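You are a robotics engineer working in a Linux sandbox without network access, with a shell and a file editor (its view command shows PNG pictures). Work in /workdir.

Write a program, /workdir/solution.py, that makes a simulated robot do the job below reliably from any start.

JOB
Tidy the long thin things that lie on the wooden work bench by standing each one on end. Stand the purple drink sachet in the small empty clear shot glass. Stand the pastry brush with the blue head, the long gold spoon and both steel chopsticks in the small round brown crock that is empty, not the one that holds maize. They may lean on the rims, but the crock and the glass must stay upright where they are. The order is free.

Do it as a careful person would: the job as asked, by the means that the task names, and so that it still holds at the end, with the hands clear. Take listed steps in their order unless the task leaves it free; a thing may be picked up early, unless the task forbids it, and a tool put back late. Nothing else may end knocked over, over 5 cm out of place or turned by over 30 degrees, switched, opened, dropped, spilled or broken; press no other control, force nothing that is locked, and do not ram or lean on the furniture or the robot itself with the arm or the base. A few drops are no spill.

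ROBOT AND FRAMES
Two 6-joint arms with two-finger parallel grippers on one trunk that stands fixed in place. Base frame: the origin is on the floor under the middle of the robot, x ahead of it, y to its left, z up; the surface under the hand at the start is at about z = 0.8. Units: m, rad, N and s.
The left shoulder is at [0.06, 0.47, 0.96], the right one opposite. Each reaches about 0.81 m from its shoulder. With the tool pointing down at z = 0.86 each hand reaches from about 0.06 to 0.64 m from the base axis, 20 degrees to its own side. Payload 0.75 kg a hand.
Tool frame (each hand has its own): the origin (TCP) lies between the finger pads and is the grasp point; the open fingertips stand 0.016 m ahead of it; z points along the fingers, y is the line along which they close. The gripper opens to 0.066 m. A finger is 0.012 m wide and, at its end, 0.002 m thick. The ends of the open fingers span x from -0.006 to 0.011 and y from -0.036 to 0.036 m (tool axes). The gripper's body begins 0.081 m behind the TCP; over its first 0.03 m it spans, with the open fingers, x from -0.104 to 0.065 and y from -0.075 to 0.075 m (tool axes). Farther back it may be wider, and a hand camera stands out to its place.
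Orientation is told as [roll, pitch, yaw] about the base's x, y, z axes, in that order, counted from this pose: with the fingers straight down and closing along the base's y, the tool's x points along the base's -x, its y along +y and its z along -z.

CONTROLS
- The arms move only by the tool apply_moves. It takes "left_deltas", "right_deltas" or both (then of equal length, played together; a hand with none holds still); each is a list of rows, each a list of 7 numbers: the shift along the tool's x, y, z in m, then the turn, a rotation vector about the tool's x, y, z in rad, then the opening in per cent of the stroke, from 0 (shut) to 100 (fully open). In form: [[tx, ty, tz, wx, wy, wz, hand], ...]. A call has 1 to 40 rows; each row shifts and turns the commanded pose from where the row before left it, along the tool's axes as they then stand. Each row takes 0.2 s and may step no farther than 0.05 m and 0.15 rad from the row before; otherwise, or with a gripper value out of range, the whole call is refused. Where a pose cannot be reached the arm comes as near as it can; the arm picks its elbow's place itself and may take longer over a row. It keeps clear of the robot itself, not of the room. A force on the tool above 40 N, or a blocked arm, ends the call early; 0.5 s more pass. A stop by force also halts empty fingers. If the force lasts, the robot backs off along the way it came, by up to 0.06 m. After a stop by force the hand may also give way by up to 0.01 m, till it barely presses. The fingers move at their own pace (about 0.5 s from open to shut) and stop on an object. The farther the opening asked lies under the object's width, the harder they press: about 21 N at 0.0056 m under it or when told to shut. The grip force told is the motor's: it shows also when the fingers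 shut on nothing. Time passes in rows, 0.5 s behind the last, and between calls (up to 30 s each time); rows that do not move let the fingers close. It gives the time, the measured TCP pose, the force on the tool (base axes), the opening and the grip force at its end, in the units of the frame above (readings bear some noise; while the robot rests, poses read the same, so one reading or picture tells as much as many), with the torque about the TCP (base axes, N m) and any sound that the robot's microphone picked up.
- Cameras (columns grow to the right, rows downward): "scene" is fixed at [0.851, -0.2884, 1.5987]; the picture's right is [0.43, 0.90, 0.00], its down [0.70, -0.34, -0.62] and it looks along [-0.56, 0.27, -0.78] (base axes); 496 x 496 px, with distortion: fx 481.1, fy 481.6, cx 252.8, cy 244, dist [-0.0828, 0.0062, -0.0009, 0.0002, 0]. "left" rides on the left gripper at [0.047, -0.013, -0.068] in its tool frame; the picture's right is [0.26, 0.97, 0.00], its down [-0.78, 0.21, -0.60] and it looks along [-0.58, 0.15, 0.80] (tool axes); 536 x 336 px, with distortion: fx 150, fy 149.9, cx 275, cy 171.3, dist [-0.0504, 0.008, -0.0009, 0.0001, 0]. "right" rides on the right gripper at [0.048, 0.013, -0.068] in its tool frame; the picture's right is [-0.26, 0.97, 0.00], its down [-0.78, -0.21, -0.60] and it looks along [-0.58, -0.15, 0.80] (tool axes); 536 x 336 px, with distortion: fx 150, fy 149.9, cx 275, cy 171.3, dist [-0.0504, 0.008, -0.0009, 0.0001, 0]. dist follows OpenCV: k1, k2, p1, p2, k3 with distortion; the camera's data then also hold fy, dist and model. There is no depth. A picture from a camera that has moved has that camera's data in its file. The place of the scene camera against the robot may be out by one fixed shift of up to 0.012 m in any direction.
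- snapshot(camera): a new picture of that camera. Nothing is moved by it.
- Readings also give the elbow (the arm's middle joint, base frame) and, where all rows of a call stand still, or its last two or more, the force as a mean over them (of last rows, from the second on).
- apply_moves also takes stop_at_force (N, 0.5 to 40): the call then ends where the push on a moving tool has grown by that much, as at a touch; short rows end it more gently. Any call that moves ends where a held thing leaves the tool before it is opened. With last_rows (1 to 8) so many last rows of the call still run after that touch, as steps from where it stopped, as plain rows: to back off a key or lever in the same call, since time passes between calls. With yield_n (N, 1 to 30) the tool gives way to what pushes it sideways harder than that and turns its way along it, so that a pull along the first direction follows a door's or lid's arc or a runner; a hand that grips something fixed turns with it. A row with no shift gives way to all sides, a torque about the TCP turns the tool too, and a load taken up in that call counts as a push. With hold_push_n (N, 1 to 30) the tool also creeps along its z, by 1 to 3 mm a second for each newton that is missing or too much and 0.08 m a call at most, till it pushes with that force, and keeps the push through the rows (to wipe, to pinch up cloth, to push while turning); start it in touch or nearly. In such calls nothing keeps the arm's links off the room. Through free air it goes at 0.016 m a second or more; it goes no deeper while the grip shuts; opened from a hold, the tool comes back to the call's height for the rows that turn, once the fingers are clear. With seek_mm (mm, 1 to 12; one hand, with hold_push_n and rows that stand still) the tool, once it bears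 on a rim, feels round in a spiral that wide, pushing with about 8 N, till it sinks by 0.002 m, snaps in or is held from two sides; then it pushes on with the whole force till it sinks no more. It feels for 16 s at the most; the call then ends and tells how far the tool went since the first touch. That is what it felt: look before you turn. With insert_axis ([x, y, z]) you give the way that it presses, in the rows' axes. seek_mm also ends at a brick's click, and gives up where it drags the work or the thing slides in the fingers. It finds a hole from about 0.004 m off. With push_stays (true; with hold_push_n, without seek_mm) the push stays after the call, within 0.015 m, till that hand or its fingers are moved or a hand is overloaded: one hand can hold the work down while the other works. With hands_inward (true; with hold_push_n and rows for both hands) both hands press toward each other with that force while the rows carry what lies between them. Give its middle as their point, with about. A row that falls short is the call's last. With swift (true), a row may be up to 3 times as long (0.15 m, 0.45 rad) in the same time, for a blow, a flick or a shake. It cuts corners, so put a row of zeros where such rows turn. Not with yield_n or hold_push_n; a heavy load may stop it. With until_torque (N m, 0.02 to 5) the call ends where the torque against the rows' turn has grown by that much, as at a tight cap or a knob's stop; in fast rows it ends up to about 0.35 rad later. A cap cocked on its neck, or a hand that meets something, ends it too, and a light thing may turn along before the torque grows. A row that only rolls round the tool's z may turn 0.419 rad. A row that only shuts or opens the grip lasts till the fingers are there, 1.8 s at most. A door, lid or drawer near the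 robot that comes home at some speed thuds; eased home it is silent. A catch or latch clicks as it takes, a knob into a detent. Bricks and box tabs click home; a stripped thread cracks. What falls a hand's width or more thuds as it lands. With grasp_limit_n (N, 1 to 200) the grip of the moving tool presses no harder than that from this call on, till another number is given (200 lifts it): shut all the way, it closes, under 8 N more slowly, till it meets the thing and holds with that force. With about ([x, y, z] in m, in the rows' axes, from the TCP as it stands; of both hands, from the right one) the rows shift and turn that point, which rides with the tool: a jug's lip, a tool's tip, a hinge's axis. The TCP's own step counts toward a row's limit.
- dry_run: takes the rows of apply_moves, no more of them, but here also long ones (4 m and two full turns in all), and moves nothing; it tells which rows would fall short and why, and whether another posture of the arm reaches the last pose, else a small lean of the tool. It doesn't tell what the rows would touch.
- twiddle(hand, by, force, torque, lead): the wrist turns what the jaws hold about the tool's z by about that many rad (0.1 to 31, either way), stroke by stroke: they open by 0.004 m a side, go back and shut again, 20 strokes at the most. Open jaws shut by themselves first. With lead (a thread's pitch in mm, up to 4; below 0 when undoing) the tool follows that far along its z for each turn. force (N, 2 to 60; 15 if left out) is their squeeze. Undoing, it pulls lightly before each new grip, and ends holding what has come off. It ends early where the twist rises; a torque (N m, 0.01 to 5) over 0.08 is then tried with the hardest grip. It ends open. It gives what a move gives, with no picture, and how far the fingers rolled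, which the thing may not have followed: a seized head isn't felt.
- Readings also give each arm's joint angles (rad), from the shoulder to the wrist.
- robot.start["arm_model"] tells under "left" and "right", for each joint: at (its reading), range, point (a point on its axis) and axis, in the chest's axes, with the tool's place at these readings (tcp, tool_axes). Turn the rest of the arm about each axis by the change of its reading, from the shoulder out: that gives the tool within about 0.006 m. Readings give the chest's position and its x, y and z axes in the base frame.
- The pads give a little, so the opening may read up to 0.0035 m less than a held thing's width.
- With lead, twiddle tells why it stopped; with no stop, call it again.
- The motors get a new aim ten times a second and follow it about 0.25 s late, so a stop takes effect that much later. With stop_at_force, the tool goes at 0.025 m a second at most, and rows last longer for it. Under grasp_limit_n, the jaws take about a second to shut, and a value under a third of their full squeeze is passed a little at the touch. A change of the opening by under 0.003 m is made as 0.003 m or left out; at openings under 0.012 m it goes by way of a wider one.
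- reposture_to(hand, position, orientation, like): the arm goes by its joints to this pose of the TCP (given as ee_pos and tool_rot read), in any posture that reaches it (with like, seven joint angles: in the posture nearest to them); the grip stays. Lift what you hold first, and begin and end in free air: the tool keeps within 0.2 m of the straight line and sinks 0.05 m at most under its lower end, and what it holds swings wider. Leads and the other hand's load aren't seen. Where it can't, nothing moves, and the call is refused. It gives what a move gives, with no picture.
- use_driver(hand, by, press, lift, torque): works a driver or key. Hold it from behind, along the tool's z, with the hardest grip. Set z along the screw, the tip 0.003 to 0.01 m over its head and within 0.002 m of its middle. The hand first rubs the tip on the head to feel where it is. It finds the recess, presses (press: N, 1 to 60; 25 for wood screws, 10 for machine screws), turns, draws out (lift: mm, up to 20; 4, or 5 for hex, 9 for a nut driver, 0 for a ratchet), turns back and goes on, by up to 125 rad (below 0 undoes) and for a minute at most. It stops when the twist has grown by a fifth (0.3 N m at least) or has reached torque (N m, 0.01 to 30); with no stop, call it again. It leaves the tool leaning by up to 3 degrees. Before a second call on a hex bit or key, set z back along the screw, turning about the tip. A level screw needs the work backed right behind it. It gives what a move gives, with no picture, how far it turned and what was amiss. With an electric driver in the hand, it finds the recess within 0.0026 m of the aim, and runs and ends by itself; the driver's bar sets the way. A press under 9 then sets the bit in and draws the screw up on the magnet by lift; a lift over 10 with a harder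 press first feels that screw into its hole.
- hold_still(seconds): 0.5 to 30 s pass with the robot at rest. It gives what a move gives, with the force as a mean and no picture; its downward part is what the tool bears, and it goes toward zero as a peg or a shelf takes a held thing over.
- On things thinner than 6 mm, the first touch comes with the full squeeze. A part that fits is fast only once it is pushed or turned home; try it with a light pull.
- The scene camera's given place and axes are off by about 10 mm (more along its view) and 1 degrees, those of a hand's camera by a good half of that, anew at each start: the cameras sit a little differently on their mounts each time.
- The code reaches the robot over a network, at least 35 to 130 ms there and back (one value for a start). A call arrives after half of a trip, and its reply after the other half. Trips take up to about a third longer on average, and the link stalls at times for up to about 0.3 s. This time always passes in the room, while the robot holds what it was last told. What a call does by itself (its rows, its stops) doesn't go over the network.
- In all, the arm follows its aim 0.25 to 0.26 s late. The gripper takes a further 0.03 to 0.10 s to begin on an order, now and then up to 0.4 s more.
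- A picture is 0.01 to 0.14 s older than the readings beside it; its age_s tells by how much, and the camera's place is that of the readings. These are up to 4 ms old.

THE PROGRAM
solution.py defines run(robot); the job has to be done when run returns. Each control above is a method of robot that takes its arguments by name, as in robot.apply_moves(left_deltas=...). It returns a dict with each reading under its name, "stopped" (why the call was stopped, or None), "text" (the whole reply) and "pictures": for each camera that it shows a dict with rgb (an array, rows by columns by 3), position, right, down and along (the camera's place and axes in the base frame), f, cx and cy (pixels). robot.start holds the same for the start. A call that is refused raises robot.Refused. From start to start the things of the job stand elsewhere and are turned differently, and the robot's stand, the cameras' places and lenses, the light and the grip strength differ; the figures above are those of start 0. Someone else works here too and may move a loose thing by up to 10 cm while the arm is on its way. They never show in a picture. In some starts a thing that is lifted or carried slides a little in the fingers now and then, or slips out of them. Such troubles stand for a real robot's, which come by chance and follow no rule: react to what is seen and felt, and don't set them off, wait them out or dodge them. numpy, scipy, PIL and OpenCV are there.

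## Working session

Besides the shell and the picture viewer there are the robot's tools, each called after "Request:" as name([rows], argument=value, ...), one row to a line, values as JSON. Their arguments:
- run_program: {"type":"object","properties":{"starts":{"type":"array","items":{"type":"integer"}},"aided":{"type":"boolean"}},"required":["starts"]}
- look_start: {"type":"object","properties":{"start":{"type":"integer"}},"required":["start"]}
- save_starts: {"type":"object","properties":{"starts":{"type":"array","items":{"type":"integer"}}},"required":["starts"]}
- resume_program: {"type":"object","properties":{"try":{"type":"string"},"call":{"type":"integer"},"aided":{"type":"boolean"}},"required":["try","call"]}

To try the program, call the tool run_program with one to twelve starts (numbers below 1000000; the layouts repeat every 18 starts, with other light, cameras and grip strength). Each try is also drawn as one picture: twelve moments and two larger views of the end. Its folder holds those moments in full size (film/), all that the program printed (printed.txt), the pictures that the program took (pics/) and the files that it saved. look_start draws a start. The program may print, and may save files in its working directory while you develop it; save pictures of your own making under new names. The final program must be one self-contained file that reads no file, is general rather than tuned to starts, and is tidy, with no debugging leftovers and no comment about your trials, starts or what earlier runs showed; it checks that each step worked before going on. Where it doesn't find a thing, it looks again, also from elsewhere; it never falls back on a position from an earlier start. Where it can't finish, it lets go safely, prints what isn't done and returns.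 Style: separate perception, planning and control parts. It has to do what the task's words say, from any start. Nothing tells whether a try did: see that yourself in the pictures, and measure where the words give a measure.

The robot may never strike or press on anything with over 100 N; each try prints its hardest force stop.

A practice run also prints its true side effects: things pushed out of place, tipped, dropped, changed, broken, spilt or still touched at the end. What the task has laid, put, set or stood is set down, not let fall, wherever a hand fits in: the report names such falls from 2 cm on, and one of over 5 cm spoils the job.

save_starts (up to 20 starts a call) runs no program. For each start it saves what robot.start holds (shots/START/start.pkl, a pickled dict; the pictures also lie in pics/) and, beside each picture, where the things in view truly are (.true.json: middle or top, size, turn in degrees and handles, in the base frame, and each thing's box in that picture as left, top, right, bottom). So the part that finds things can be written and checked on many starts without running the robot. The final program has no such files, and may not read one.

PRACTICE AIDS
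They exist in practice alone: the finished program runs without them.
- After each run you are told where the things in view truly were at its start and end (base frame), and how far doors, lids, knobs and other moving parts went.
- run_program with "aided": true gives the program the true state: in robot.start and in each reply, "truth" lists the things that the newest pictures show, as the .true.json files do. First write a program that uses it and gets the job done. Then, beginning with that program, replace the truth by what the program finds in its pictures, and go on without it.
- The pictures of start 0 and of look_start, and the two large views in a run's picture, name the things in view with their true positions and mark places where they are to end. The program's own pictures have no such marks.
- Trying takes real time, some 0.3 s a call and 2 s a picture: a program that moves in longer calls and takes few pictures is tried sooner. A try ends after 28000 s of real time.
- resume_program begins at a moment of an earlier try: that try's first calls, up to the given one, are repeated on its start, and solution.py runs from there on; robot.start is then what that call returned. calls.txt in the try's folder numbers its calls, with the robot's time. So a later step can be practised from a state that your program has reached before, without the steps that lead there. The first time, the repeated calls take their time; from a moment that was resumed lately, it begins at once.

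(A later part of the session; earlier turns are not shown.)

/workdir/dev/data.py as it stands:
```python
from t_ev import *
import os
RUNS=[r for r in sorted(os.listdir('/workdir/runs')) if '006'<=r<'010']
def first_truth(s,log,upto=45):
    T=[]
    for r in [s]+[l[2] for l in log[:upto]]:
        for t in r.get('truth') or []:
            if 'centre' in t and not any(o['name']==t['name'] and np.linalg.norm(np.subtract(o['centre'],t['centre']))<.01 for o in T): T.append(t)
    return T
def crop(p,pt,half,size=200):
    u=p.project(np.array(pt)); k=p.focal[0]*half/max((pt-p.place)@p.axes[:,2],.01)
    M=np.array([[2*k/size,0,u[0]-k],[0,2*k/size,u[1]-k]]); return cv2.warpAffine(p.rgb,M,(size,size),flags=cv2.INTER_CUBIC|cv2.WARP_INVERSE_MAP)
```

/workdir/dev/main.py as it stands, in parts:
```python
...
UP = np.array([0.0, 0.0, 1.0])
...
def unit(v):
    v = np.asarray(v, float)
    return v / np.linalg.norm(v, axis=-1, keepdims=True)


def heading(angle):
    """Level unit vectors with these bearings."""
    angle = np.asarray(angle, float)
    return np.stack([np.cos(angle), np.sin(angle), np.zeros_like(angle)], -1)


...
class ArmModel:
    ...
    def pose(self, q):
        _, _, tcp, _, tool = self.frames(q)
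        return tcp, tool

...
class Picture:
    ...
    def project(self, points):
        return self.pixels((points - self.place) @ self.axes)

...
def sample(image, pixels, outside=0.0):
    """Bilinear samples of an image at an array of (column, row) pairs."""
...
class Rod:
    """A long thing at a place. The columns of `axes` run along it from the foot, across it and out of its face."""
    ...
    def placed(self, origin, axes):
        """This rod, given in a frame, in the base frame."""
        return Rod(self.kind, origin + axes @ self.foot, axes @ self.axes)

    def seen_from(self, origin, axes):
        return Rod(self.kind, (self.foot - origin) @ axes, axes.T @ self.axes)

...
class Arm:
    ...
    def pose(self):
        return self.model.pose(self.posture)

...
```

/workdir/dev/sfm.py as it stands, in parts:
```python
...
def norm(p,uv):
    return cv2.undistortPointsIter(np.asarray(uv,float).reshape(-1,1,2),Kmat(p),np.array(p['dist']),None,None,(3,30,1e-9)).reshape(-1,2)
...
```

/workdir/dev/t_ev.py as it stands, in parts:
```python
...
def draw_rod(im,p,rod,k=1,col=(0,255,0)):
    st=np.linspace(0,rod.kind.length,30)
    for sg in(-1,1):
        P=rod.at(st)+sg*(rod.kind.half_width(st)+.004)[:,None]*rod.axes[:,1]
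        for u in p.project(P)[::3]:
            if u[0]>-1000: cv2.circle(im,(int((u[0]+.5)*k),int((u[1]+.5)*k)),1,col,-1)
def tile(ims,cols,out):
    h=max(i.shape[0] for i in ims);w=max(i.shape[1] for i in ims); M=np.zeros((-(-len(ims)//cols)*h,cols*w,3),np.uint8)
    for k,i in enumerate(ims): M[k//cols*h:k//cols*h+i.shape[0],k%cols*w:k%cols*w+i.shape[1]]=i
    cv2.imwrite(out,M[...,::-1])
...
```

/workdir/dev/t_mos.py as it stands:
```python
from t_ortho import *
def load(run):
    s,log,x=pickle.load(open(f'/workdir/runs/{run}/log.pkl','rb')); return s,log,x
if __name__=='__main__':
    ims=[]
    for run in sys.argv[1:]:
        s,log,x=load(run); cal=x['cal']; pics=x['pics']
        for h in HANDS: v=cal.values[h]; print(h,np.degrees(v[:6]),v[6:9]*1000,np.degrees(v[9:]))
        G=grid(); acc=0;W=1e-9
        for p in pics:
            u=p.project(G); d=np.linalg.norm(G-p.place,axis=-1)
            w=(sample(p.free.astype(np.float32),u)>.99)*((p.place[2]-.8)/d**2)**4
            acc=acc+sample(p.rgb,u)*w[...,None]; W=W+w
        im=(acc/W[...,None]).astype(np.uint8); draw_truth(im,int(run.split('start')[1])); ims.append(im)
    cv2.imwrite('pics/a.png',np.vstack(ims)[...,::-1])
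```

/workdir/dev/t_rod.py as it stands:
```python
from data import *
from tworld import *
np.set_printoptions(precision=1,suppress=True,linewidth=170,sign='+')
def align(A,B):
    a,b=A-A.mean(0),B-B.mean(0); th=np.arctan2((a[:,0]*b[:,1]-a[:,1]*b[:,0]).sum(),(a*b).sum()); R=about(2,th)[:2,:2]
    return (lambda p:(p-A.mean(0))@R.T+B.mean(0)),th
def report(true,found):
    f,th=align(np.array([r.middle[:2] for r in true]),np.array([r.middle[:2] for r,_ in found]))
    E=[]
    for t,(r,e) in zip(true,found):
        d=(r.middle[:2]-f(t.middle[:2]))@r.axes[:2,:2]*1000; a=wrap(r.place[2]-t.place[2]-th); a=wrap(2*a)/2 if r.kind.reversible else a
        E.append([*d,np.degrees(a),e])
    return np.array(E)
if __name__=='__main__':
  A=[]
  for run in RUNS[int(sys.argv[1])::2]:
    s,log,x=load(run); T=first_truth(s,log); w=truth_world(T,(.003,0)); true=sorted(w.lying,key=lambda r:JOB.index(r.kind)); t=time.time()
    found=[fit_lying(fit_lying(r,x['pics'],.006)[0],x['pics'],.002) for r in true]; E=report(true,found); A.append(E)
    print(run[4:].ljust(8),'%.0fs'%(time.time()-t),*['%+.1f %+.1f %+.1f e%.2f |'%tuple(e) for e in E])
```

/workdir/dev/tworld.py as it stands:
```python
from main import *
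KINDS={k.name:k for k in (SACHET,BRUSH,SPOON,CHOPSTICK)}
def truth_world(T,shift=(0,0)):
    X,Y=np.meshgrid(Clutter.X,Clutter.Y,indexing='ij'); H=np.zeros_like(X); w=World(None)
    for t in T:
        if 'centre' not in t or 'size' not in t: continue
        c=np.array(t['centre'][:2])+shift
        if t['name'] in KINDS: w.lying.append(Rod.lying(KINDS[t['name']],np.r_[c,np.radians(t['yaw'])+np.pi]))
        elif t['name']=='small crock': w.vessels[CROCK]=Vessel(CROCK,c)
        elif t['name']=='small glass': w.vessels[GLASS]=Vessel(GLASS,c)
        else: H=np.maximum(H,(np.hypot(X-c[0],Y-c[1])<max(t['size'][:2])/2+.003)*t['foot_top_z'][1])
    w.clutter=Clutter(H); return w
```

Request:
run_program(starts=[201,202,203,204,205,206], aided=true)

```text
start 201: the program ran to its end; ended at 541 s after 269 calls; force stops 0; side effects: chopstick is still touched; picture: runs/010_start201/film.png
truly, at the start (base frame, m): drink sachet middle [0.447, -0.194, 0.804], turned -32.0 degrees; shot top [0.55, -0.16, 0.808], turned 90.0 degrees; pastry brush middle [0.36, -0.418, 0.806], turned 123.0 degrees; long spoon middle [0.454, 0.342, 0.802], turned 55.0 degrees; steel chopstick middle [0.437, -0.267, 0.802], turned 176.0 degrees; steel chopstick middle [0.431, 0.112, 0.802], turned -141.0 degrees; small crock middle [0.53, -0.05, 0.851], turned 90.0 degrees; small glass middle [0.55, -0.159, 0.828], turned 90.0 degrees; rice wine bowl middle [0.63, 0.092, 0.823], turned 90.0 degrees; soybean measuring cup middle [0.635, 0.22, 0.85], turned -90.0 degrees; steel cup middle [0.655, -0.04, 0.839], turned 90.0 degrees; stone mortar middle [0.665, -0.27, 0.843], turned 90.0 degrees; tea cup middle [0.675, -0.13, 0.833], turned 90.0 degrees; garlic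 clove middle [0.604, -0.425, 0.81], turned 90.0 degrees; side dish plate middle [0.62, -0.425, 0.81], turned 90.0 degrees; garlic clove middle [0.628, -0.425, 0.81], turned 90.0 degrees
truly, at the end (base frame, m): drink sachet middle [0.556, -0.144, 0.867], turned -108.0 degrees; shot top [0.55, -0.16, 0.808], turned 90.0 degrees; pastry brush middle [0.561, -0.04, 0.907], turned -164.0 degrees; long spoon middle [0.501, -0.028, 0.907], turned -31.0 degrees; steel chopstick middle [0.52, -0.095, 1.123], turned -103.0 degrees; steel chopstick middle [0.431, 0.112, 0.802], turned -141.0 degrees; small crock middle [0.53, -0.05, 0.851], turned 90.0 degrees; small glass middle [0.55, -0.159, 0.828], turned 90.0 degrees; hand vacuum power button middle [0.455, 0.75, 0.897], slid to -0.0 (shut 0.0, open 0.002); steel cup middle [0.655, -0.04, 0.839], turned 90.0 degrees; tea cup middle [0.675, -0.13, 0.833], turned 90.0 degrees; stone mortar middle [0.665, -0.27, 0.843], turned 90.0 degrees; rice wine bowl middle [0.63, 0.092, 0.823], turned 90.0 degrees; hand vacuum middle [0.536, 0.75, 0.821], turned -180.0 degrees; wooden pestle middle [0.715, -0.385, 0.895], turned 90.0 degrees
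truly, parts that move: hand vacuum power button slides from 0 (shut) to 2 (open) mm: -0 at the start, -0 to -0 on the way, -0 at the end
cal 3515 cr0.42/0.10 gl0.24/0.12 sa0.56 br0.43 sp0.54 ch0.71 ch0.66
[45] sache r-1 t10 s110 l15 A0.57 g19.8 H0.71,6 H0.72,2 H0.62,12 S0.58,18deg
[66] brush r-1 t20 s155 l10 A0.58 g16.1 H0.64,20 H0.60,21 H0.60,24 H0.61,13 H0.53,27 cr0.35/0.07Setback with the pastry brush: it keeps moving in the fingers.
 br0.45
[109] brush r-1 t20 s155 l10 A0.59 g16.1 H0.57,23 H0.52,21 H0.50,26 H0.45,19 H0.35,26 cr0.35/0.07Setback with the pastry brush: it keeps moving in the fingers.
 br0.40
[155] brush r-1 t20 s155 l10 A0.57 g16.3 H0.57,9 H0.57,5 H0.54,8 H0.51,8 H0.48,10 cr0.35/0.07Setback with the pastry brush: it keeps moving in the fingers.
 br0.44
[198] brush r-1 t20 s155 l10 A0.60 g16.1 H0.63,1 H0.59,12 S0.66,12deg
[219] spoon l-1 t10 s170 l13 A0.56 g7.2 H0.64,8 H0.64,2 H0.69,7 S0.75,17deg
[243] chops r+1 t10 s155 l8 A0.62 g4.6 H0.77,26 H0.69,13 H0.67,25 H0.56,24 H0.50,24Setback with the steel chopstick: no free way for the right arm.
Can't go on: no free way for the right arm.
The right arm is not at rest: no free way for the right arm.
Not done: a steel chopstick doesn't stand in the crock.
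Not done: a steel chopstick doesn't stand in the crock.
cpu 97

start 202: the program ran to its end; ended at 563 s after 255 calls; force stops 0; side effects: none; picture: runs/010_start202/film.png
truly, at the start (base frame, m): drink sachet middle [0.37, -0.136, 0.804], turned 114.0 degrees; shot top [0.462, -0.184, 0.808], turned 152.0 degrees; pastry brush middle [0.407, -0.395, 0.806], turned -33.0 degrees; long spoon middle [0.366, 0.426, 0.802], turned 51.0 degrees; steel chopstick middle [0.408, -0.278, 0.802], turned 3.0 degrees; steel chopstick middle [0.387, 0.186, 0.802], turned -2.0 degrees; small crock middle [0.463, 0.076, 0.851], turned 60.0 degrees; small glass middle [0.461, -0.183, 0.828], turned 152.0 degrees; rice wine bowl middle [0.63, 0.142, 0.823], turned 90.0 degrees; steel cup middle [0.655, 0.01, 0.839], turned 90.0 degrees; soybean measuring cup middle [0.635, 0.27, 0.85], turned -90.0 degrees; tea cup middle [0.675, -0.08, 0.833], turned 90.0 degrees; stone mortar middle [0.665, -0.22, 0.843], turned 90.0 degrees
truly, at the end (base frame, m): drink sachet middle [0.477, -0.192, 0.867], turned 150.0 degrees; shot top [0.462, -0.184, 0.808], turned 152.0 degrees; pastry brush middle [0.495, 0.084, 0.906], turned -161.0 degrees; crock top [0.463, 0.076, 0.805], turned 60.0 degrees; long spoon middle [0.431, 0.093, 0.903], turned -30.0 degrees; steel chopstick middle [0.443, 0.04, 0.913], turned 70.0 degrees; steel chopstick middle [0.473, 0.037, 0.914], turned 102.0 degrees; garlic clove middle [0.604, -0.375, 0.81], turned 90.0 degrees
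truly, parts that move: hand vacuum power button slides from 0 (shut) to 2 (open) mm: -0 at the start, -0 to -0 on the way, -0 at the end
cal 3454 cr0.47/0.13 gl0.30/0.14 sa0.52 br0.51 sp0.45 ch0.63 ch0.59
[45] sache r+1 t0 s90 l15 A0.47 g19.8 H0.60,6 H0.57,2 H0.65,6 S0.66,21deg
[66] brush r-1 t10 s140 l8 A0.61 g15.8 H0.63,4 H0.64,0 H0.76,10 S0.69,15deg
[90] spoon l-1 t20 s140 l13 A0.54 g6.9 H0.66,25 H0.57,25 H0.48,21 H0.42,24 H0.58,147 cr0.44/0.04Setback with the long spoon: it keeps moving in the fingers.
 sp0.42
[135] spoon l-1 t20 s140 l13 A0.54 g6.9 H0.64,1 H0.67,3 S0.60,21deg
[156] chops l-1 t30 s200 l8 A0.79 g4.6 H0.71,8 H0.67,2 H0.69,6 S0.66,13deg
[180] chops r-1 t10 s155 l8 A0.67 g4.6 H0.69,19 H0.70,14 H0.73,2 H0.65,2 S0.79,17deg br0.05 sp0.12 ch0.15 ch0.18 ch0.14 sa0.19 sa0.23 sa0.16 sa0.13Done: each thing was seen to stand in its vessel.
cpu 127

start 203: the program ran to its end; ended at 507 s after 219 calls; force stops 0; side effects: none; picture: runs/010_start203/film.png
truly, at the start (base frame, m): drink sachet middle [0.516, -0.102, 0.804], turned -105.0 degrees; shot top [0.628, 0.072, 0.808], turned -92.0 degrees; pastry brush middle [0.49, -0.256, 0.806], turned -17.0 degrees; long spoon middle [0.413, 0.423, 0.802], turned 116.0 degrees; steel chopstick middle [0.5, -0.18, 0.802], turned -180.0 degrees; steel chopstick middle [0.444, 0.271, 0.802], turned -12.0 degrees; small crock middle [0.495, 0.146, 0.851], turned -103.0 degrees; small glass middle [0.628, 0.071, 0.828], turned -92.0 degrees; rice wine bowl middle [0.68, 0.192, 0.823], turned 90.0 degrees
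truly, at the end (base frame, m): drink sachet middle [0.613, 0.065, 0.867], turned -154.0 degrees; shot top [0.628, 0.072, 0.808], turned -91.0 degrees; pastry brush middle [0.489, 0.113, 0.907], turned 74.0 degrees; long spoon middle [0.504, 0.182, 0.907], turned -104.0 degrees; steel chopstick middle [0.46, 0.137, 0.916], turned -164.0 degrees; steel chopstick middle [0.456, 0.155, 0.915], turned -11.0 degrees
truly, parts that move: hand vacuum power button slides from 0 (shut) to 2 (open) mm: -0 at the start, -0 to -0 on the way, -0 at the end
cal 7017 cr0.47/0.10 gl0.19/0.12 sa0.60 br0.48 sp0.50 ch0.76 ch0.67
[45] sache r+1 t20 s110 l18 A0.64 g19.8 H0.62,13 H0.59,1 H0.65,16 S0.47,16deg
[70] brush r+1 t0 s140 l10 A0.67 g15.8 H0.62,15 H0.62,4 H0.62,0 H0.75,12 S0.79,13deg
[93] spoon l+1 t20 s140 l13 A0.59 g7.3 H0.60,8 H0.55,2 H0.61,8 S0.65,14deg
[117] chops l-1 t10 s155 l8 A0.77 g4.6 H0.64,6 H0.65,3 H0.70,3 S0.71,11deg
[141] chops r-1 t-15 s200 l7 A0.72 g4.6 H0.57,6 H0.58,3 H0.59,1 H0.56,12 S0.65,6deg br0.08 sp0.24 sp0.25 sp0.23 sp0.19 ch0.24 ch0.19 ch0.20 ch0.15 sa0.14Done: each thing was seen to stand in its vessel.
cpu 134

start 204: the program ran to its end; ended at 289 s after 137 calls; force stops 0; side effects: chopstick is still touched; picture: runs/010_start204/film.png
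truly, at the start (base frame, m): drink sachet middle [0.495, -0.23, 0.804], turned -170.0 degrees; shot top [0.572, -0.056, 0.808], turned -12.0 degrees; pastry brush middle [0.409, -0.451, 0.806], turned 10.0 degrees; long spoon middle [0.317, 0.304, 0.802], turned -88.0 degrees; steel chopstick middle [0.45, -0.28, 0.802], turned -180.0 degrees; steel chopstick middle [0.478, 0.13, 0.802], turned -129.0 degrees; small crock middle [0.412, -0.071, 0.851], turned -42.0 degrees; small glass middle [0.573, -0.056, 0.828], turned -12.0 degrees; rice wine bowl middle [0.63, 0.092, 0.823], turned 90.0 degrees; garlic clove middle [0.604, -0.425, 0.81], turned 90.0 degrees; stone mortar middle [0.665, -0.27, 0.843], turned 90.0 degrees; soybean measuring cup middle [0.635, 0.22, 0.85], turned -90.0 degrees; side dish plate middle [0.62, -0.425, 0.81], turned 90.0 degrees; steel cup middle [0.655, -0.04, 0.839], turned 90.0 degrees; garlic clove middle [0.628, -0.425, 0.81], turned 90.0 degrees; tea cup middle [0.675, -0.13, 0.833], turned 90.0 degrees
truly, at the end (base frame, m): drink sachet middle [0.578, -0.038, 0.867], turned 74.0 degrees; shot top [0.573, -0.054, 0.808], turned -10.0 degrees; pastry brush middle [0.444, -0.063, 0.907], turned -162.0 degrees; long spoon middle [0.384, -0.047, 0.907], turned -43.0 degrees; steel chopstick middle [0.424, -0.116, 1.102], turned -72.0 degrees; steel chopstick middle [0.478, 0.13, 0.802], turned -129.0 degrees; small crock middle [0.412, -0.071, 0.851], turned -42.0 degrees; small glass middle [0.574, -0.054, 0.828], turned -10.0 degrees; steel cup middle [0.655, -0.04, 0.839], turned 90.0 degrees; tea cup middle [0.675, -0.13, 0.833], turned 90.0 degrees; stone mortar middle [0.665, -0.27, 0.843], turned 90.0 degrees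; rice wine bowl middle [0.63, 0.092, 0.823], turned 90.0 degrees
truly, parts that move: hand vacuum power button slides from 0 (shut) to 2 (open) mm: -0 at the start, -0 to -0 on the way, -0 at the end
cal 2682 cr0.46/0.11 gl0.23/0.14 sa0.58 br0.49 sp0.37 ch0.67 ch0.45
[45] sache r+1 t10 s110 l15 A0.56 g20.1 H0.53,7 H0.52,3 H0.61,9 S0.55,19deg
[66] brush r-1 t10 s140 l10 A0.57 g15.8 H0.81,7 H0.79,1 H0.77,11 S0.77,12deg
[90] spoon l+1 t0 s140 l13 A0.69 g6.9 H0.58,9 H0.61,1 H0.55,29 S0.57,15deg
[114] chops r+1 t0 s140 l8 A0.63 g4.6 H0.67,12 H0.61,15 H0.58,19 H0.47,24 H0.36,24Setback with the steel chopstick: no free way for the right arm.
Can't go on: no free way for the right arm.
The right arm is not at rest: no free way for the right arm.
Not done: a steel chopstick doesn't stand in the crock.
Not done: a steel chopstick doesn't stand in the crock.
cpu 64

start 205: the program ran to its end; ended at 191 s after 98 calls; force stops 0; side effects: none; picture: runs/010_start205/film.png
truly, at the start (base frame, m): drink sachet middle [0.404, -0.044, 0.804], turned 94.0 degrees; shot top [0.548, -0.145, 0.808], turned 99.0 degrees; pastry brush middle [0.373, -0.267, 0.806], turned 2.0 degrees; crock top [0.53, 0.05, 0.805], turned 90.0 degrees; long spoon middle [0.395, 0.412, 0.802], turned -124.0 degrees; steel chopstick middle [0.422, -0.181, 0.802], turned -4.0 degrees; steel chopstick middle [0.392, 0.244, 0.802], turned -14.0 degrees; small glass middle [0.548, -0.144, 0.828], turned 99.0 degrees; small crock middle [0.53, 0.05, 0.851], turned 90.0 degrees; stone mortar middle [0.665, -0.17, 0.843], turned 90.0 degrees; garlic clove middle [0.604, -0.325, 0.81], turned 90.0 degrees; tea cup middle [0.675, -0.03, 0.833], turned 90.0 degrees; side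 dish plate middle [0.62, -0.325, 0.81], turned 90.0 degrees; garlic clove middle [0.628, -0.325, 0.81], turned 90.0 degrees; steel cup middle [0.655, 0.06, 0.839], turned 90.0 degrees; wooden pestle middle [0.715, -0.285, 0.895], turned 90.0 degrees
truly, at the end (base frame, m): drink sachet middle [0.404, -0.044, 0.804], turned 94.0 degrees; shot top [0.548, -0.145, 0.808], turned 99.0 degrees; pastry brush middle [0.373, -0.267, 0.806], turned 2.0 degrees; crock top [0.53, 0.05, 0.805], turned 90.0 degrees; long spoon middle [0.395, 0.412, 0.802], turned -124.0 degrees; steel chopstick middle [0.422, -0.181, 0.802], turned -4.0 degrees; steel chopstick middle [0.392, 0.244, 0.802], turned -14.0 degrees; garlic clove middle [0.604, -0.325, 0.81], turned 90.0 degrees; side dish plate middle [0.62, -0.325, 0.81], turned 90.0 degrees; garlic clove middle [0.628, -0.325, 0.81], turned 90.0 degrees; small glass middle [0.548, -0.144, 0.828], turned 99.0 degrees; wooden pestle middle [0.715, -0.285, 0.895], turned 90.0 degrees
truly, parts that move: hand vacuum power button slides from 0 (shut) to 2 (open) mm: -0 at the start, -0 to -0 on the way, -0 at the end
cal 3217 cr0.43/0.11 gl0.20/0.18 gl0.18/0.18 gl0.19/0.15 gl0.19/0.15 sa0.55 br0.45 sp0.45 ch0.73 ch0.60
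[64] sache r-1 t10 s110 l15Setback with the drink sachet: a move was refused: row 1 steps farther than a row can; nothing moved.
Setback with the drink sachet: no good place for the right camera.
Setback with the drink sachet: no good place for the right camera.
Setback with the drink sachet: no good place for the right camera.

[74] brush r+1 t0 s170 l10Setback with the pastry brush: a move was refused: row 1 steps farther than a row can; nothing moved.
Setback with the pastry brush: no good place for the right camera.
Setback with the pastry brush: no good place for the right camera.
Setback with the pastry brush: no good place for the right camera.

[84] spoon l-1 t20 s140 l13Setback with the long spoon: a move was refused: row 1 steps farther than a row can; nothing moved.
Setback with the long spoon: a move was refused: row 1 steps farther than a row can; nothing moved.
Setback with the long spoon: a move was refused: row 1 steps farther than a row can; nothing moved.
Setback with the long spoon: a move was refused: row 1 steps farther than a row can; nothing moved.

[88] chops l-1 t10 s185 l8Setback with the steel chopstick: a move was refused: row 1 steps farther than a row can; nothing moved.

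[89] chops r+1 t10 s140 l8Setback with the steel chopstick: a move was refused: row 1 steps farther than a row can; nothing moved.
Setback with the steel chopstick: no good place for the right camera.
Setback with the steel chopstick: no good place for the right camera.
Can't go on: a move was refused: row 1 steps farther than a row can; nothing moved.
The right arm is not at rest: a move was refused: row 1 steps farther than a row can; nothing moved.
Not done: a drink sachet doesn't stand in the shot glass.
Not done: a pastry brush doesn't stand in the crock.
Not done: a long spoon doesn't stand in the crock.
Not done: a steel chopstick doesn't stand in the crock.
Not done: a steel chopstick doesn't stand in the crock.
cpu 80

start 206: the program ran to its end; ended at 1244 s after 543 calls; force stops 0; side effects: spoon on the floor; picture: runs/010_start206/film.png
truly, at the start (base frame, m): drink sachet middle [0.518, -0.139, 0.804], turned 172.0 degrees; shot top [0.583, 0.01, 0.808], turned -8.0 degrees; pastry brush middle [0.483, -0.284, 0.806], turned 160.0 degrees; long spoon middle [0.502, 0.462, 0.802], turned 144.0 degrees; steel chopstick middle [0.488, -0.165, 0.802], turned 0.0 degrees; steel chopstick middle [0.51, 0.3, 0.802], turned -180.0 degrees; small crock middle [0.443, 0.029, 0.851], turned -128.0 degrees; small glass middle [0.584, 0.01, 0.828], turned -8.0 degrees; rice wine bowl middle [0.68, 0.192, 0.823], turned 90.0 degrees; steel cup middle [0.705, 0.06, 0.839], turned 90.0 degrees; soybean measuring cup middle [0.685, 0.32, 0.85], turned -90.0 degrees; thick wooden board middle [0.7, -0.76, 0.814], turned -90.0 degrees
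truly, at the end (base frame, m): drink sachet middle [0.571, -0.003, 0.867], turned -129.0 degrees; shot top [0.583, 0.01, 0.808], turned -8.0 degrees; pastry brush middle [0.45, -0.004, 0.907], turned 105.0 degrees; crock top [0.443, 0.029, 0.805], turned -128.0 degrees; long spoon middle [0.284, 0.036, 0.003], turned 72.0 degrees; steel chopstick middle [0.477, 0.034, 0.897], turned -170.0 degrees; steel chopstick middle [0.412, 0.039, 0.898], turned -8.0 degrees
cal 6993 cr0.52/0.14 gl0.34/0.10 sa0.57 br0.49 sp0.48 ch0.74 ch0.62
[45] sache r+1 t0 s110 l15 A0.65 g19.6 H0.61,8 H0.59,4 H0.61,4 H0.57,5 H0.59,4 gl0.35/0.12Setback with the drink sachet: it keeps moving in the fingers.
 sa0.58
[90] sache r+1 t20 s110 l15 A0.70 g19.8 H0.59,13 H0.58,0 H0.56,3 S0.63,27deg
[111] brush r+1 t-15 s155 l8 A0.64 g16.3 H0.79,12 H0.76,1 H0.81,1 S0.77,14deg
[136] spoon l-1 t20 s140 l13 A0.56 g6.8 S0.47,11deg
[154] chops r-1 t10 s185 l8 A0.73 g4.6 H0.68,8 H0.69,1 H0.66,5 S0.67,30deg
[185] chops l-1 t10 s155 l8 A0.67Setback with the steel chopstick: the fingers closed to 0.0000 m, which is not its width.
 ch0.60
[203] chops l-1 t10 s155 l8 A0.69Setback with the steel chopstick: the fingers closed to 0.0002 m, which is not its width.
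 ch0.63
[222] chops l-1 t10 s155 l8 A0.72Setback with the steel chopstick: the fingers closed to 0.0000 m, which is not its width.
 ch0.65
[239] chops l-1 t10 s155 l8 A0.73Setback with the steel chopstick: the fingers closed to 0.0000 m, which is not its width.
 br0.02 sp0.40 sp0.60 sa0.20 sa0.25 sa0.07 ch0.65
[288] chops l+1 t-15 s155 l8 A0.75 g4.6 H0.58,8 H0.62,8 H0.61,7 H0.54,15 H0.51,13 cr0.26/0.03Setback with the steel chopstick: it keeps moving in the fingers.
 ch0.71
[333] chops l+1 t-15 s155 l8 A0.74 g4.6 H0.69,3 H0.63,20 H0.66,15 H0.69,1 H0.72,2 S0.72,29deg
[359] spoon l+1 t-15 s185 l12 A0.03Setback with the long spoon: it no longer lies where it was seen.
 sp0.21 sp0.24 sp0.22 sp0.22 sp0.22 sp0.22 sp0.22 sp0.22 sp0.22Setback with the long spoon: it was not found on the bench.
 br0.06 ch0.20 ch0.17 ch0.16 ch0.15 sa0.16 sa0.11 sp0.24 sp0.19 sp0.17 sp0.18 sp0.18 sp0.18 sp0.18 sp0.18 sp0.18Setback with the long spoon: it was not found on the bench.
 br0.05 ch0.20 ch0.17 ch0.17 ch0.15 sa0.09Not done: a long spoon doesn't stand in the crock.
cpu 350
```

```bash
cd /workdir/dev; sed -n 1,12p t_cal.py | head -20; grep -n "def load" -A6 t_*.py | head -12; cat > t_held.py <<'E'
from t_rod import *
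np.set_printoptions(precision=0,suppress=True,linewidth=170)
def actual(T,rod):
    c=[t for t in T or [] if t['name']==rod.kind.name and 'centre' in t]
    if not c: return None
    t=min(c,key=lambda t:np.linalg.norm(t['centre']-rod.middle))
    h=heading(np.radians(t['yaw'])); el=np.radians(t['tilt']); A=max([s*h*np.cos(el)+u*UP*np.sin(el) for s in(1,-1) for u in(1,-1)],key=lambda a:a@rod.axes[:,0])
    N=unit(np.cross(A,rod.axes[:,1])); return Rod(rod.kind,t['centre']-A*rod.kind.length/2,np.stack([A,np.cross(N,A),N],-1))
if __name__=='__main__':
  s,log,x=load(sys.argv[1]); a,b=map(int,sys.argv[2:4]); ims=[]
  for e in x['ev']:
    if e[0]=='held' and a<=e[1]<=b:
        (new,evd),old,pose,v,pics=e[3:]; t=actual(e[2],old.placed(*pose)); piv=lambda r:np.degrees(np.arctan2(r.axes[2,0],np.abs(r.axes[0,0])))
        sight=unit(old.placed(*pose).foot-pics[1].place)@pose[1]
        print(e[1],old.kind.name[-5:],'%.2f'%evd,'old',old.foot*1000,'%.1f'%piv(old),'new',new.foot*1000,'%.1f'%piv(new),*(('true',t.seen_from(*pose).foot*1000,'%.1f'%piv(t.seen_from(*pose))) if t else ()),'sight',sight*100)
        im=pics[1].rgb.copy(); draw_rod(im,pics[1],new.placed(*pose)); draw_rod(im,pics[1],old.placed(*pose),col=(255,0,0)); ims.append(im)
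  tile(ims[:6],3,'/workdir/pics/a.png')
E
python3 t_held.py 010_start202 90 135;python3 t_held.py 010_start204 114 135;  python3 t_held.py 010_start206 45 90; python3 t_held.py 010_start201 66 109
```

```text
import sys,pickle,time; sys.path.insert(0,'/workdir/dev')
from main import *
np.set_printoptions(precision=2,suppress=True,linewidth=170)
def setup(s):
    arms={h:ArmModel(s['arm_model'][h],np.array(s['chest position']),np.array(s['chest axes'])) for h in HANDS}
    mounts={}
    for h in HANDS:
        p=Picture(s['pictures'][h],h,None); t=np.array(s[h+'_ee_pos']); R=Rotation.from_euler('xyz',s[h+'_tool_rot']).as_matrix()@TOOL_DOWN
        mounts[h]=(R.T@(p.place-t),R.T@p.axes)
    return arms,Calibration(arms,mounts)
def loadlog(run,sel=slice(None)):
    s,log=pickle.load(open(f'/workdir/runs/{run}/log.pkl','rb'))
t_cal.py:11:def loadlog(run,sel=slice(None)):
t_cal.py-12-    s,log=pickle.load(open(f'/workdir/runs/{run}/log.pkl','rb'))
t_cal.py-13-    arms,cal=setup(s)
t_cal.py-14-    pics=[]
t_cal.py-15-    for h in HANDS: pics+=[Picture(l['pic'],h,arms[h].posture(l['r'][h+'_joint angles'])) for l in log if l['h']==h][sel]
t_cal.py-16-    return s,log,arms,cal,pics
t_cal.py-17-if __name__=='__main__':
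--
t_mos.py:2:def load(run):
t_mos.py-3-    s,log,x=pickle.load(open(f'/workdir/runs/{run}/log.pkl','rb')); return s,log,x
t_mos.py-4-if __name__=='__main__':
t_mos.py-5-    ims=[]
105 spoon 0.66 old [-124.   +0.  +62.] -20.0 new [-148.   -0.  +69.] -19.9 true [-122.   +3.  +57.] -19.2 sight [-52. -84. +19.]
107 spoon 0.57 old [-148.   -0.  +69.] -19.9 new [-171.   -0.  +77.] -19.9 true [-122.   +2.  +57.] -19.4 sight [-52. -83. +19.]
109 spoon 0.48 old [-171.   -0.  +77.] -19.9 new [-192.   +0.  +81.] -18.5 true [-121.   +3.  +57.] -19.4 sight [-52. -84. +18.]
111 spoon 0.42 old [-192.   +0.  +81.] -18.5 new [-215.   +0.  +89.] -18.6 true [-122.   +2.  +56.] -19.0 sight [-53. -83. +18.]
113 spoon 0.58 old [-215.   +0.  +89.] -18.6 new [-235.   -0.  -57.] 15.8 true [-122.   +2.  +56.] -19.0 sight [-53. -83. +17.]
127 stick 0.67 old [+144.   +0.  +14.] -0.0 new [+155.   +0.  +15.] 0.3 true [+146.   -2.  +13.] -0.4 sight [+55. -77. -32.]
129 stick 0.61 old [+155.   +0.  +15.] 0.3 new [+171.   +0.  +14.] 0.3 true [+146.   -3.  +11.] 0.1 sight [+55. -77. -32.]
131 stick 0.58 old [+171.   +0.  +14.] 0.3 new [+190.   -0.  +14.] 0.2 true [+146.   -2.  +14.] -0.8 sight [+54. -77. -32.]
133 stick 0.47 old [+190.   -0.  +14.] 0.2 new [+214.   -0.  +15.] -0.3 true [+145.   -3.  +11.] 0.3 sight [+54. -77. -32.]
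135 stick 0.36 old [+214.   -0.  +15.] -0.3 new [+238.   -0.  +13.] 0.5 true [+146.   -3.  +12.] -0.6 sight [+55. -78. -32.]
58 achet 0.61 old [+114.   +0.  +12.] -0.0 new [+122.   +0.  +11.] 0.3 true [+113.   +3.  +13.] -0.4 sight [+72. -49. -49.]
60 achet 0.59 old [+122.   +0.  +11.] 0.3 new [+118.   +0.  +12.] 0.4 true [+113.   +4.  +13.] -0.1 sight [+72. -49. -48.]
62 achet 0.61 old [+118.   +0.  +12.] 0.4 new [+122.   +0.  +11.] 0.8 true [+113.   +4.  +13.] -0.3 sight [+73. -49. -47.]
64 achet 0.57 old [+122.   +0.  +11.] 0.8 new [+127.   +0.  +11.] 0.6 true [+114.   +4.  +13.] 0.1 sight [+72. -49. -48.]
66 achet 0.59 old [+127.   +0.  +11.] 0.6 new [+123.   +0.  +10.] 1.1 true [+113.   +3.  +12.] 0.2 sight [+72. -49. -49.]
80 brush 0.64 old [-139.   +0.  +64.] -20.0 new [-158.   +0.  +69.] -18.3 true [-140.   -3.  +64.] -19.9 sight [-59. +81.  -2.]
82 brush 0.60 old [-158.   +0.  +69.] -18.3 new [-178.   +0.  +75.] -18.3 true [-139.   -5.  +65.] -20.6 sight [-61. +79.  -2.]
84 brush 0.60 old [-178.   +0.  +75.] -18.3 new [-156.   +0.  +67.] -17.7 true [-140.   -4.  +63.] -20.4 sight [-60. +80.  -3.]
86 brush 0.61 old [-156.   +0.  +67.] -17.7 new [-169.   +0.  +71.] -17.5 true [-140.   -3.  +64.] -20.0 sight [-60. +80.  -3.]
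88 brush 0.53 old [-169.   +0.  +71.] -17.5 new [-194.   +0.  +79.] -17.7 true [-138.   -4.  +65.] -20.6 sight [-59. +81.  -3.]
```

View /workdir/pics/a.png

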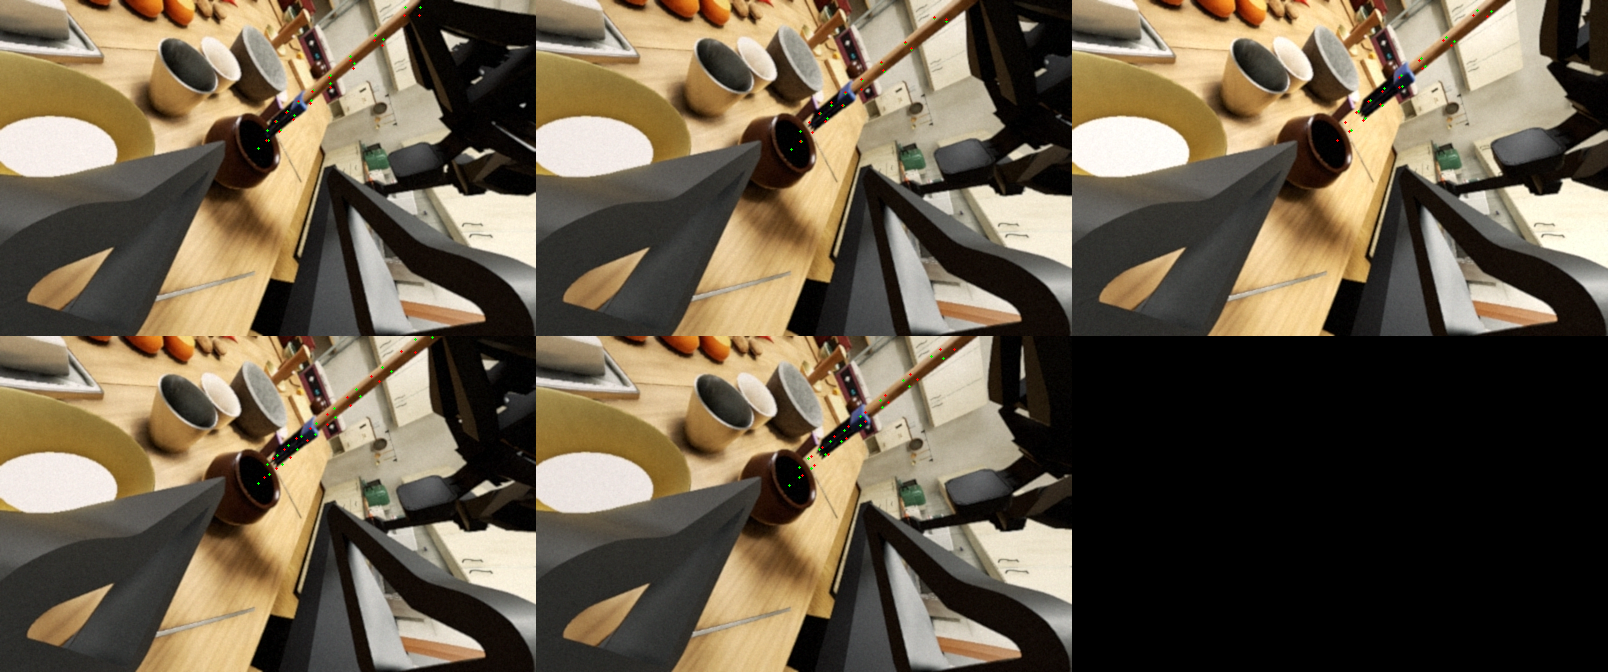

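```bash
cd /workdir/dev; rm ../pics/a.png; cat > t_strip.py <<'E'
from t_held import *
ims=[]
for run in sys.argv[1:]:
    s,log,x=load(run); first=False
    for e in x['ev']:
        if e[0]=='plan': first=True
        if e[0]=='held' and first:
            first=False; (new,evd),old,pose,v,pics=e[3:]
            new=Rod(new.kind,new.foot+new.axes[:,0]*((old.foot-new.foot)@new.axes[:,0]),new.axes); r=new.placed(*pose); p=pics[1]
            side=unit(np.cross(r.axes[:,0],r.foot-p.place)); P=r.at(np.arange(-.04,.26,.001))[:,None]+np.arange(-.025,.025,.001)[:,None]*side
            D=sample(p.tones-pics[0].tones,p.project(P),np.nan); D=D-np.nanmedian(D,(0,1)); im=np.clip(np.nan_to_num(np.linalg.norm(D,axis=-1))*300,0,255).astype(np.uint8)[...,None].repeat(3,2)
            im[np.isnan(D[...,0])]=(0,0,90); im[[40,40+round(1000*r.kind.length)],:6]=(255,0,0); im[[40,40+round(1000*r.kind.length)],-6:]=(255,0,0); ims.append(cv2.resize(im[::-1],None,fx=1.5,fy=1.5))
tile(ims,16,'/workdir/pics/a.png')
E
python3 t_strip.py 010_start20{1,2,3,4,6}
```

```text
(no output)
```

View /workdir/pics/a.png

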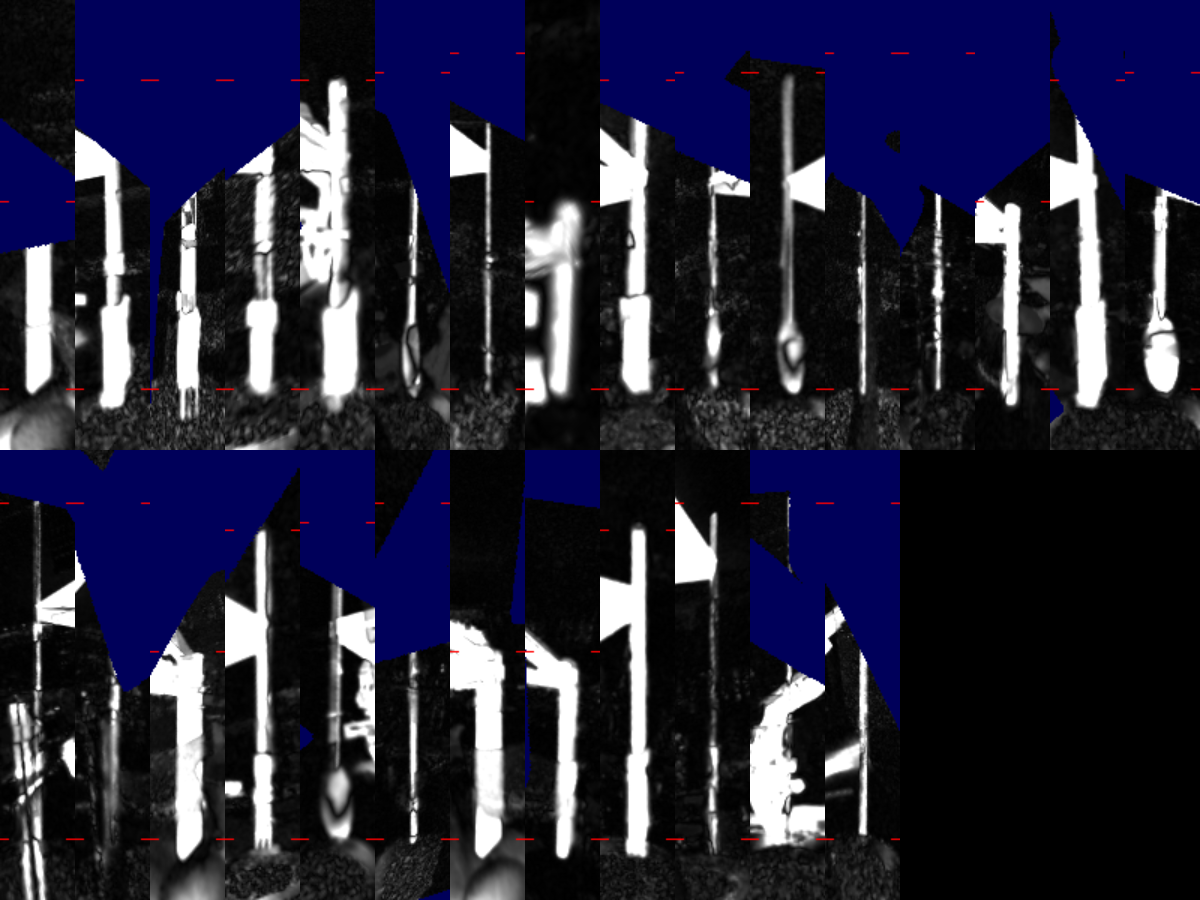

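```bash
cd /workdir/dev; rm ../pics/a.png; cat t_log.py; python3 t_log.py 010_start205 62 67 right; python3 t_log.py 010_start206 142 154 left;  python3 t_log.py 010_start206 186 197 left; python3 - <<'E'
from t_held import *
s,log,x=load('010_start206'); ims=[]
e=[e for e in x['ev'] if e[0]=='standing' and 136<e[1]<160][0]; (r,ev),rod,v,pics=e[3:]
im=pics[1].rgb.copy(); draw_rod(im,pics[1],r); D=pics[1].tones-pics[0].tones
tile([pics[0].rgb,im,np.clip(128+np.nan_to_num(D)*250,0,255).astype(np.uint8)],3,'/workdir/pics/a.png')
E
```

```text
from t_mos import *
s,log,x=load(sys.argv[1]); a,b=int(sys.argv[2]),int(sys.argv[3]); h=sys.argv[4] if len(sys.argv)>4 else 'right'
for i,(n,k,r) in enumerate(log):
    if a<=i<b:
        kk={q:(len(v) if 'deltas' in q else v) for q,v in k.items() if q not in('like','orientation','position')}
        if 'refused' in r: print(i,n,kk,r); continue
        print(i,n[:5],kk,'t%.1f'%r.get('time',0),r.get(h+'_ee_pos'),r.get(h+'_ft_force'),r.get(h+'_opening'),r.get(h+'_grip_force'),r.get('stopped'),r.get('sound',''))
62 apply {'right_deltas': 38} t156.8 [0.2981, -0.4389, 0.9175] [5.7, -1.5, 10.7] 0.066 0.0 None 
63 snaps {'camera': 'right'} t0.0 None None None None None 
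64 apply_moves {'right_deltas': 40} {'refused': 'row 1 steps farther than a row can; nothing moved'}
65 apply_moves {'right_deltas': 40} {'refused': 'row 1 steps farther than a row can; nothing moved'}
66 apply_moves {'right_deltas': 35} {'refused': 'row 1 steps farther than a row can; nothing moved'}
142 apply {'left_deltas': 2} t296.4 [0.5246, 0.4458, 0.8187] [4.4, -0.9, 7.5] 0.0312 0.6 None 
143 apply {'left_deltas': 2} t297.3 [0.5247, 0.4459, 0.8185] [14.3, -2.8, 12.2] 0.031 0.0 None 
144 apply {'left_deltas': 1} t298.1 [0.5245, 0.4457, 0.8186] [0.2, 0.9, 0.7] 0.0308 0.1 None 
145 apply {'left_deltas': 3, 'grasp_limit_n': 20.0} t300.2 [0.5232, 0.4433, 0.8186] [-2.2, 0.6, 0.4] 0.0068 25.5 None 
146 snaps {'camera': 'right'} t0.0 None None None None None 
147 apply {'left_deltas': 6} t302.0 [0.5179, 0.4433, 0.8527] [-0.6, 1.0, -9.3] 0.0068 25.8 None 
148 apply {'left_deltas': 35} t306.2 [0.4873, 0.2941, 0.9423] [-2.5, -0.2, -1.8] 0.0 0.2 stopped in row 14 (left hand): the held thing left the tool; the commanded pose is now the measured one 
149 apply {'left_deltas': 3} t307.4 [0.4873, 0.2941, 0.9423] [-3.2, 0.6, -1.6] 0.0 0.1 None 
150 apply {'left_deltas': 3} t308.7 [0.4869, 0.2942, 0.9424] [-10.1, 0.9, -2.2] 0.019 0.1 None 
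151 repos {'hand': 'left'} t309.5 [0.4869, 0.2942, 0.9424] [2.0, -0.9, 0.3] 0.019 0.1 None 
152 apply {'left_deltas': 7} t311.5 [0.4991, 0.3131, 0.9842] [-22.8, 3.0, -4.4] 0.019 0.1 None 
153 snaps {'camera': 'right'} t0.0 None None None None None 
186 apply {'left_deltas': 19} t378.9 [0.4687, 0.3006, 0.8634] [-14.1, 7.0, 1.0] 0.0659 0.0 None 
187 apply {'right_deltas': 15} t382.6 [0.4684, 0.3007, 0.863] [-12.6, 6.2, 0.6] 0.0659 0.1 None 
188 snaps {'camera': 'left'} t0.0 None None None None None 
189 apply {'left_deltas': 4} t384.0 [0.4692, 0.2998, 0.8289] [2.4, 0.7, 5.9] 0.0302 0.0 None 
190 apply {'left_deltas': 3} t385.1 [0.4714, 0.2987, 0.8238] [0.2, 0.5, 13.1] 0.0302 0.0 None 
191 apply {'left_deltas': 2} t386.1 [0.4724, 0.2979, 0.8236] [-0.3, 1.1, 15.4] 0.03 0.0 None 
192 apply {'left_deltas': 1} t387.1 [0.4723, 0.2978, 0.8238] [-1.7, 2.7, -2.2] 0.03 0.1 None 
193 apply {'left_deltas': 3, 'grasp_limit_n': 20.0} t389.2 [0.4717, 0.2956, 0.8245] [-1.8, -0.9, -3.4] 0.0 0.0 None 
194 apply {'left_deltas': 3} t390.6 [0.4718, 0.2959, 0.8245] [-4.7, 2.2, -2.6] 0.03 0.0 None 
195 apply {'left_deltas': 6} t392.3 [0.4705, 0.2955, 0.8655] [-0.1, -0.1, -9.6] 0.03 0.0 None 
196 apply {'right_deltas': 15} t395.9 [0.4704, 0.2956, 0.8657] [0.2, 0.9, -10.5] 0.03 0.2 None 
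```

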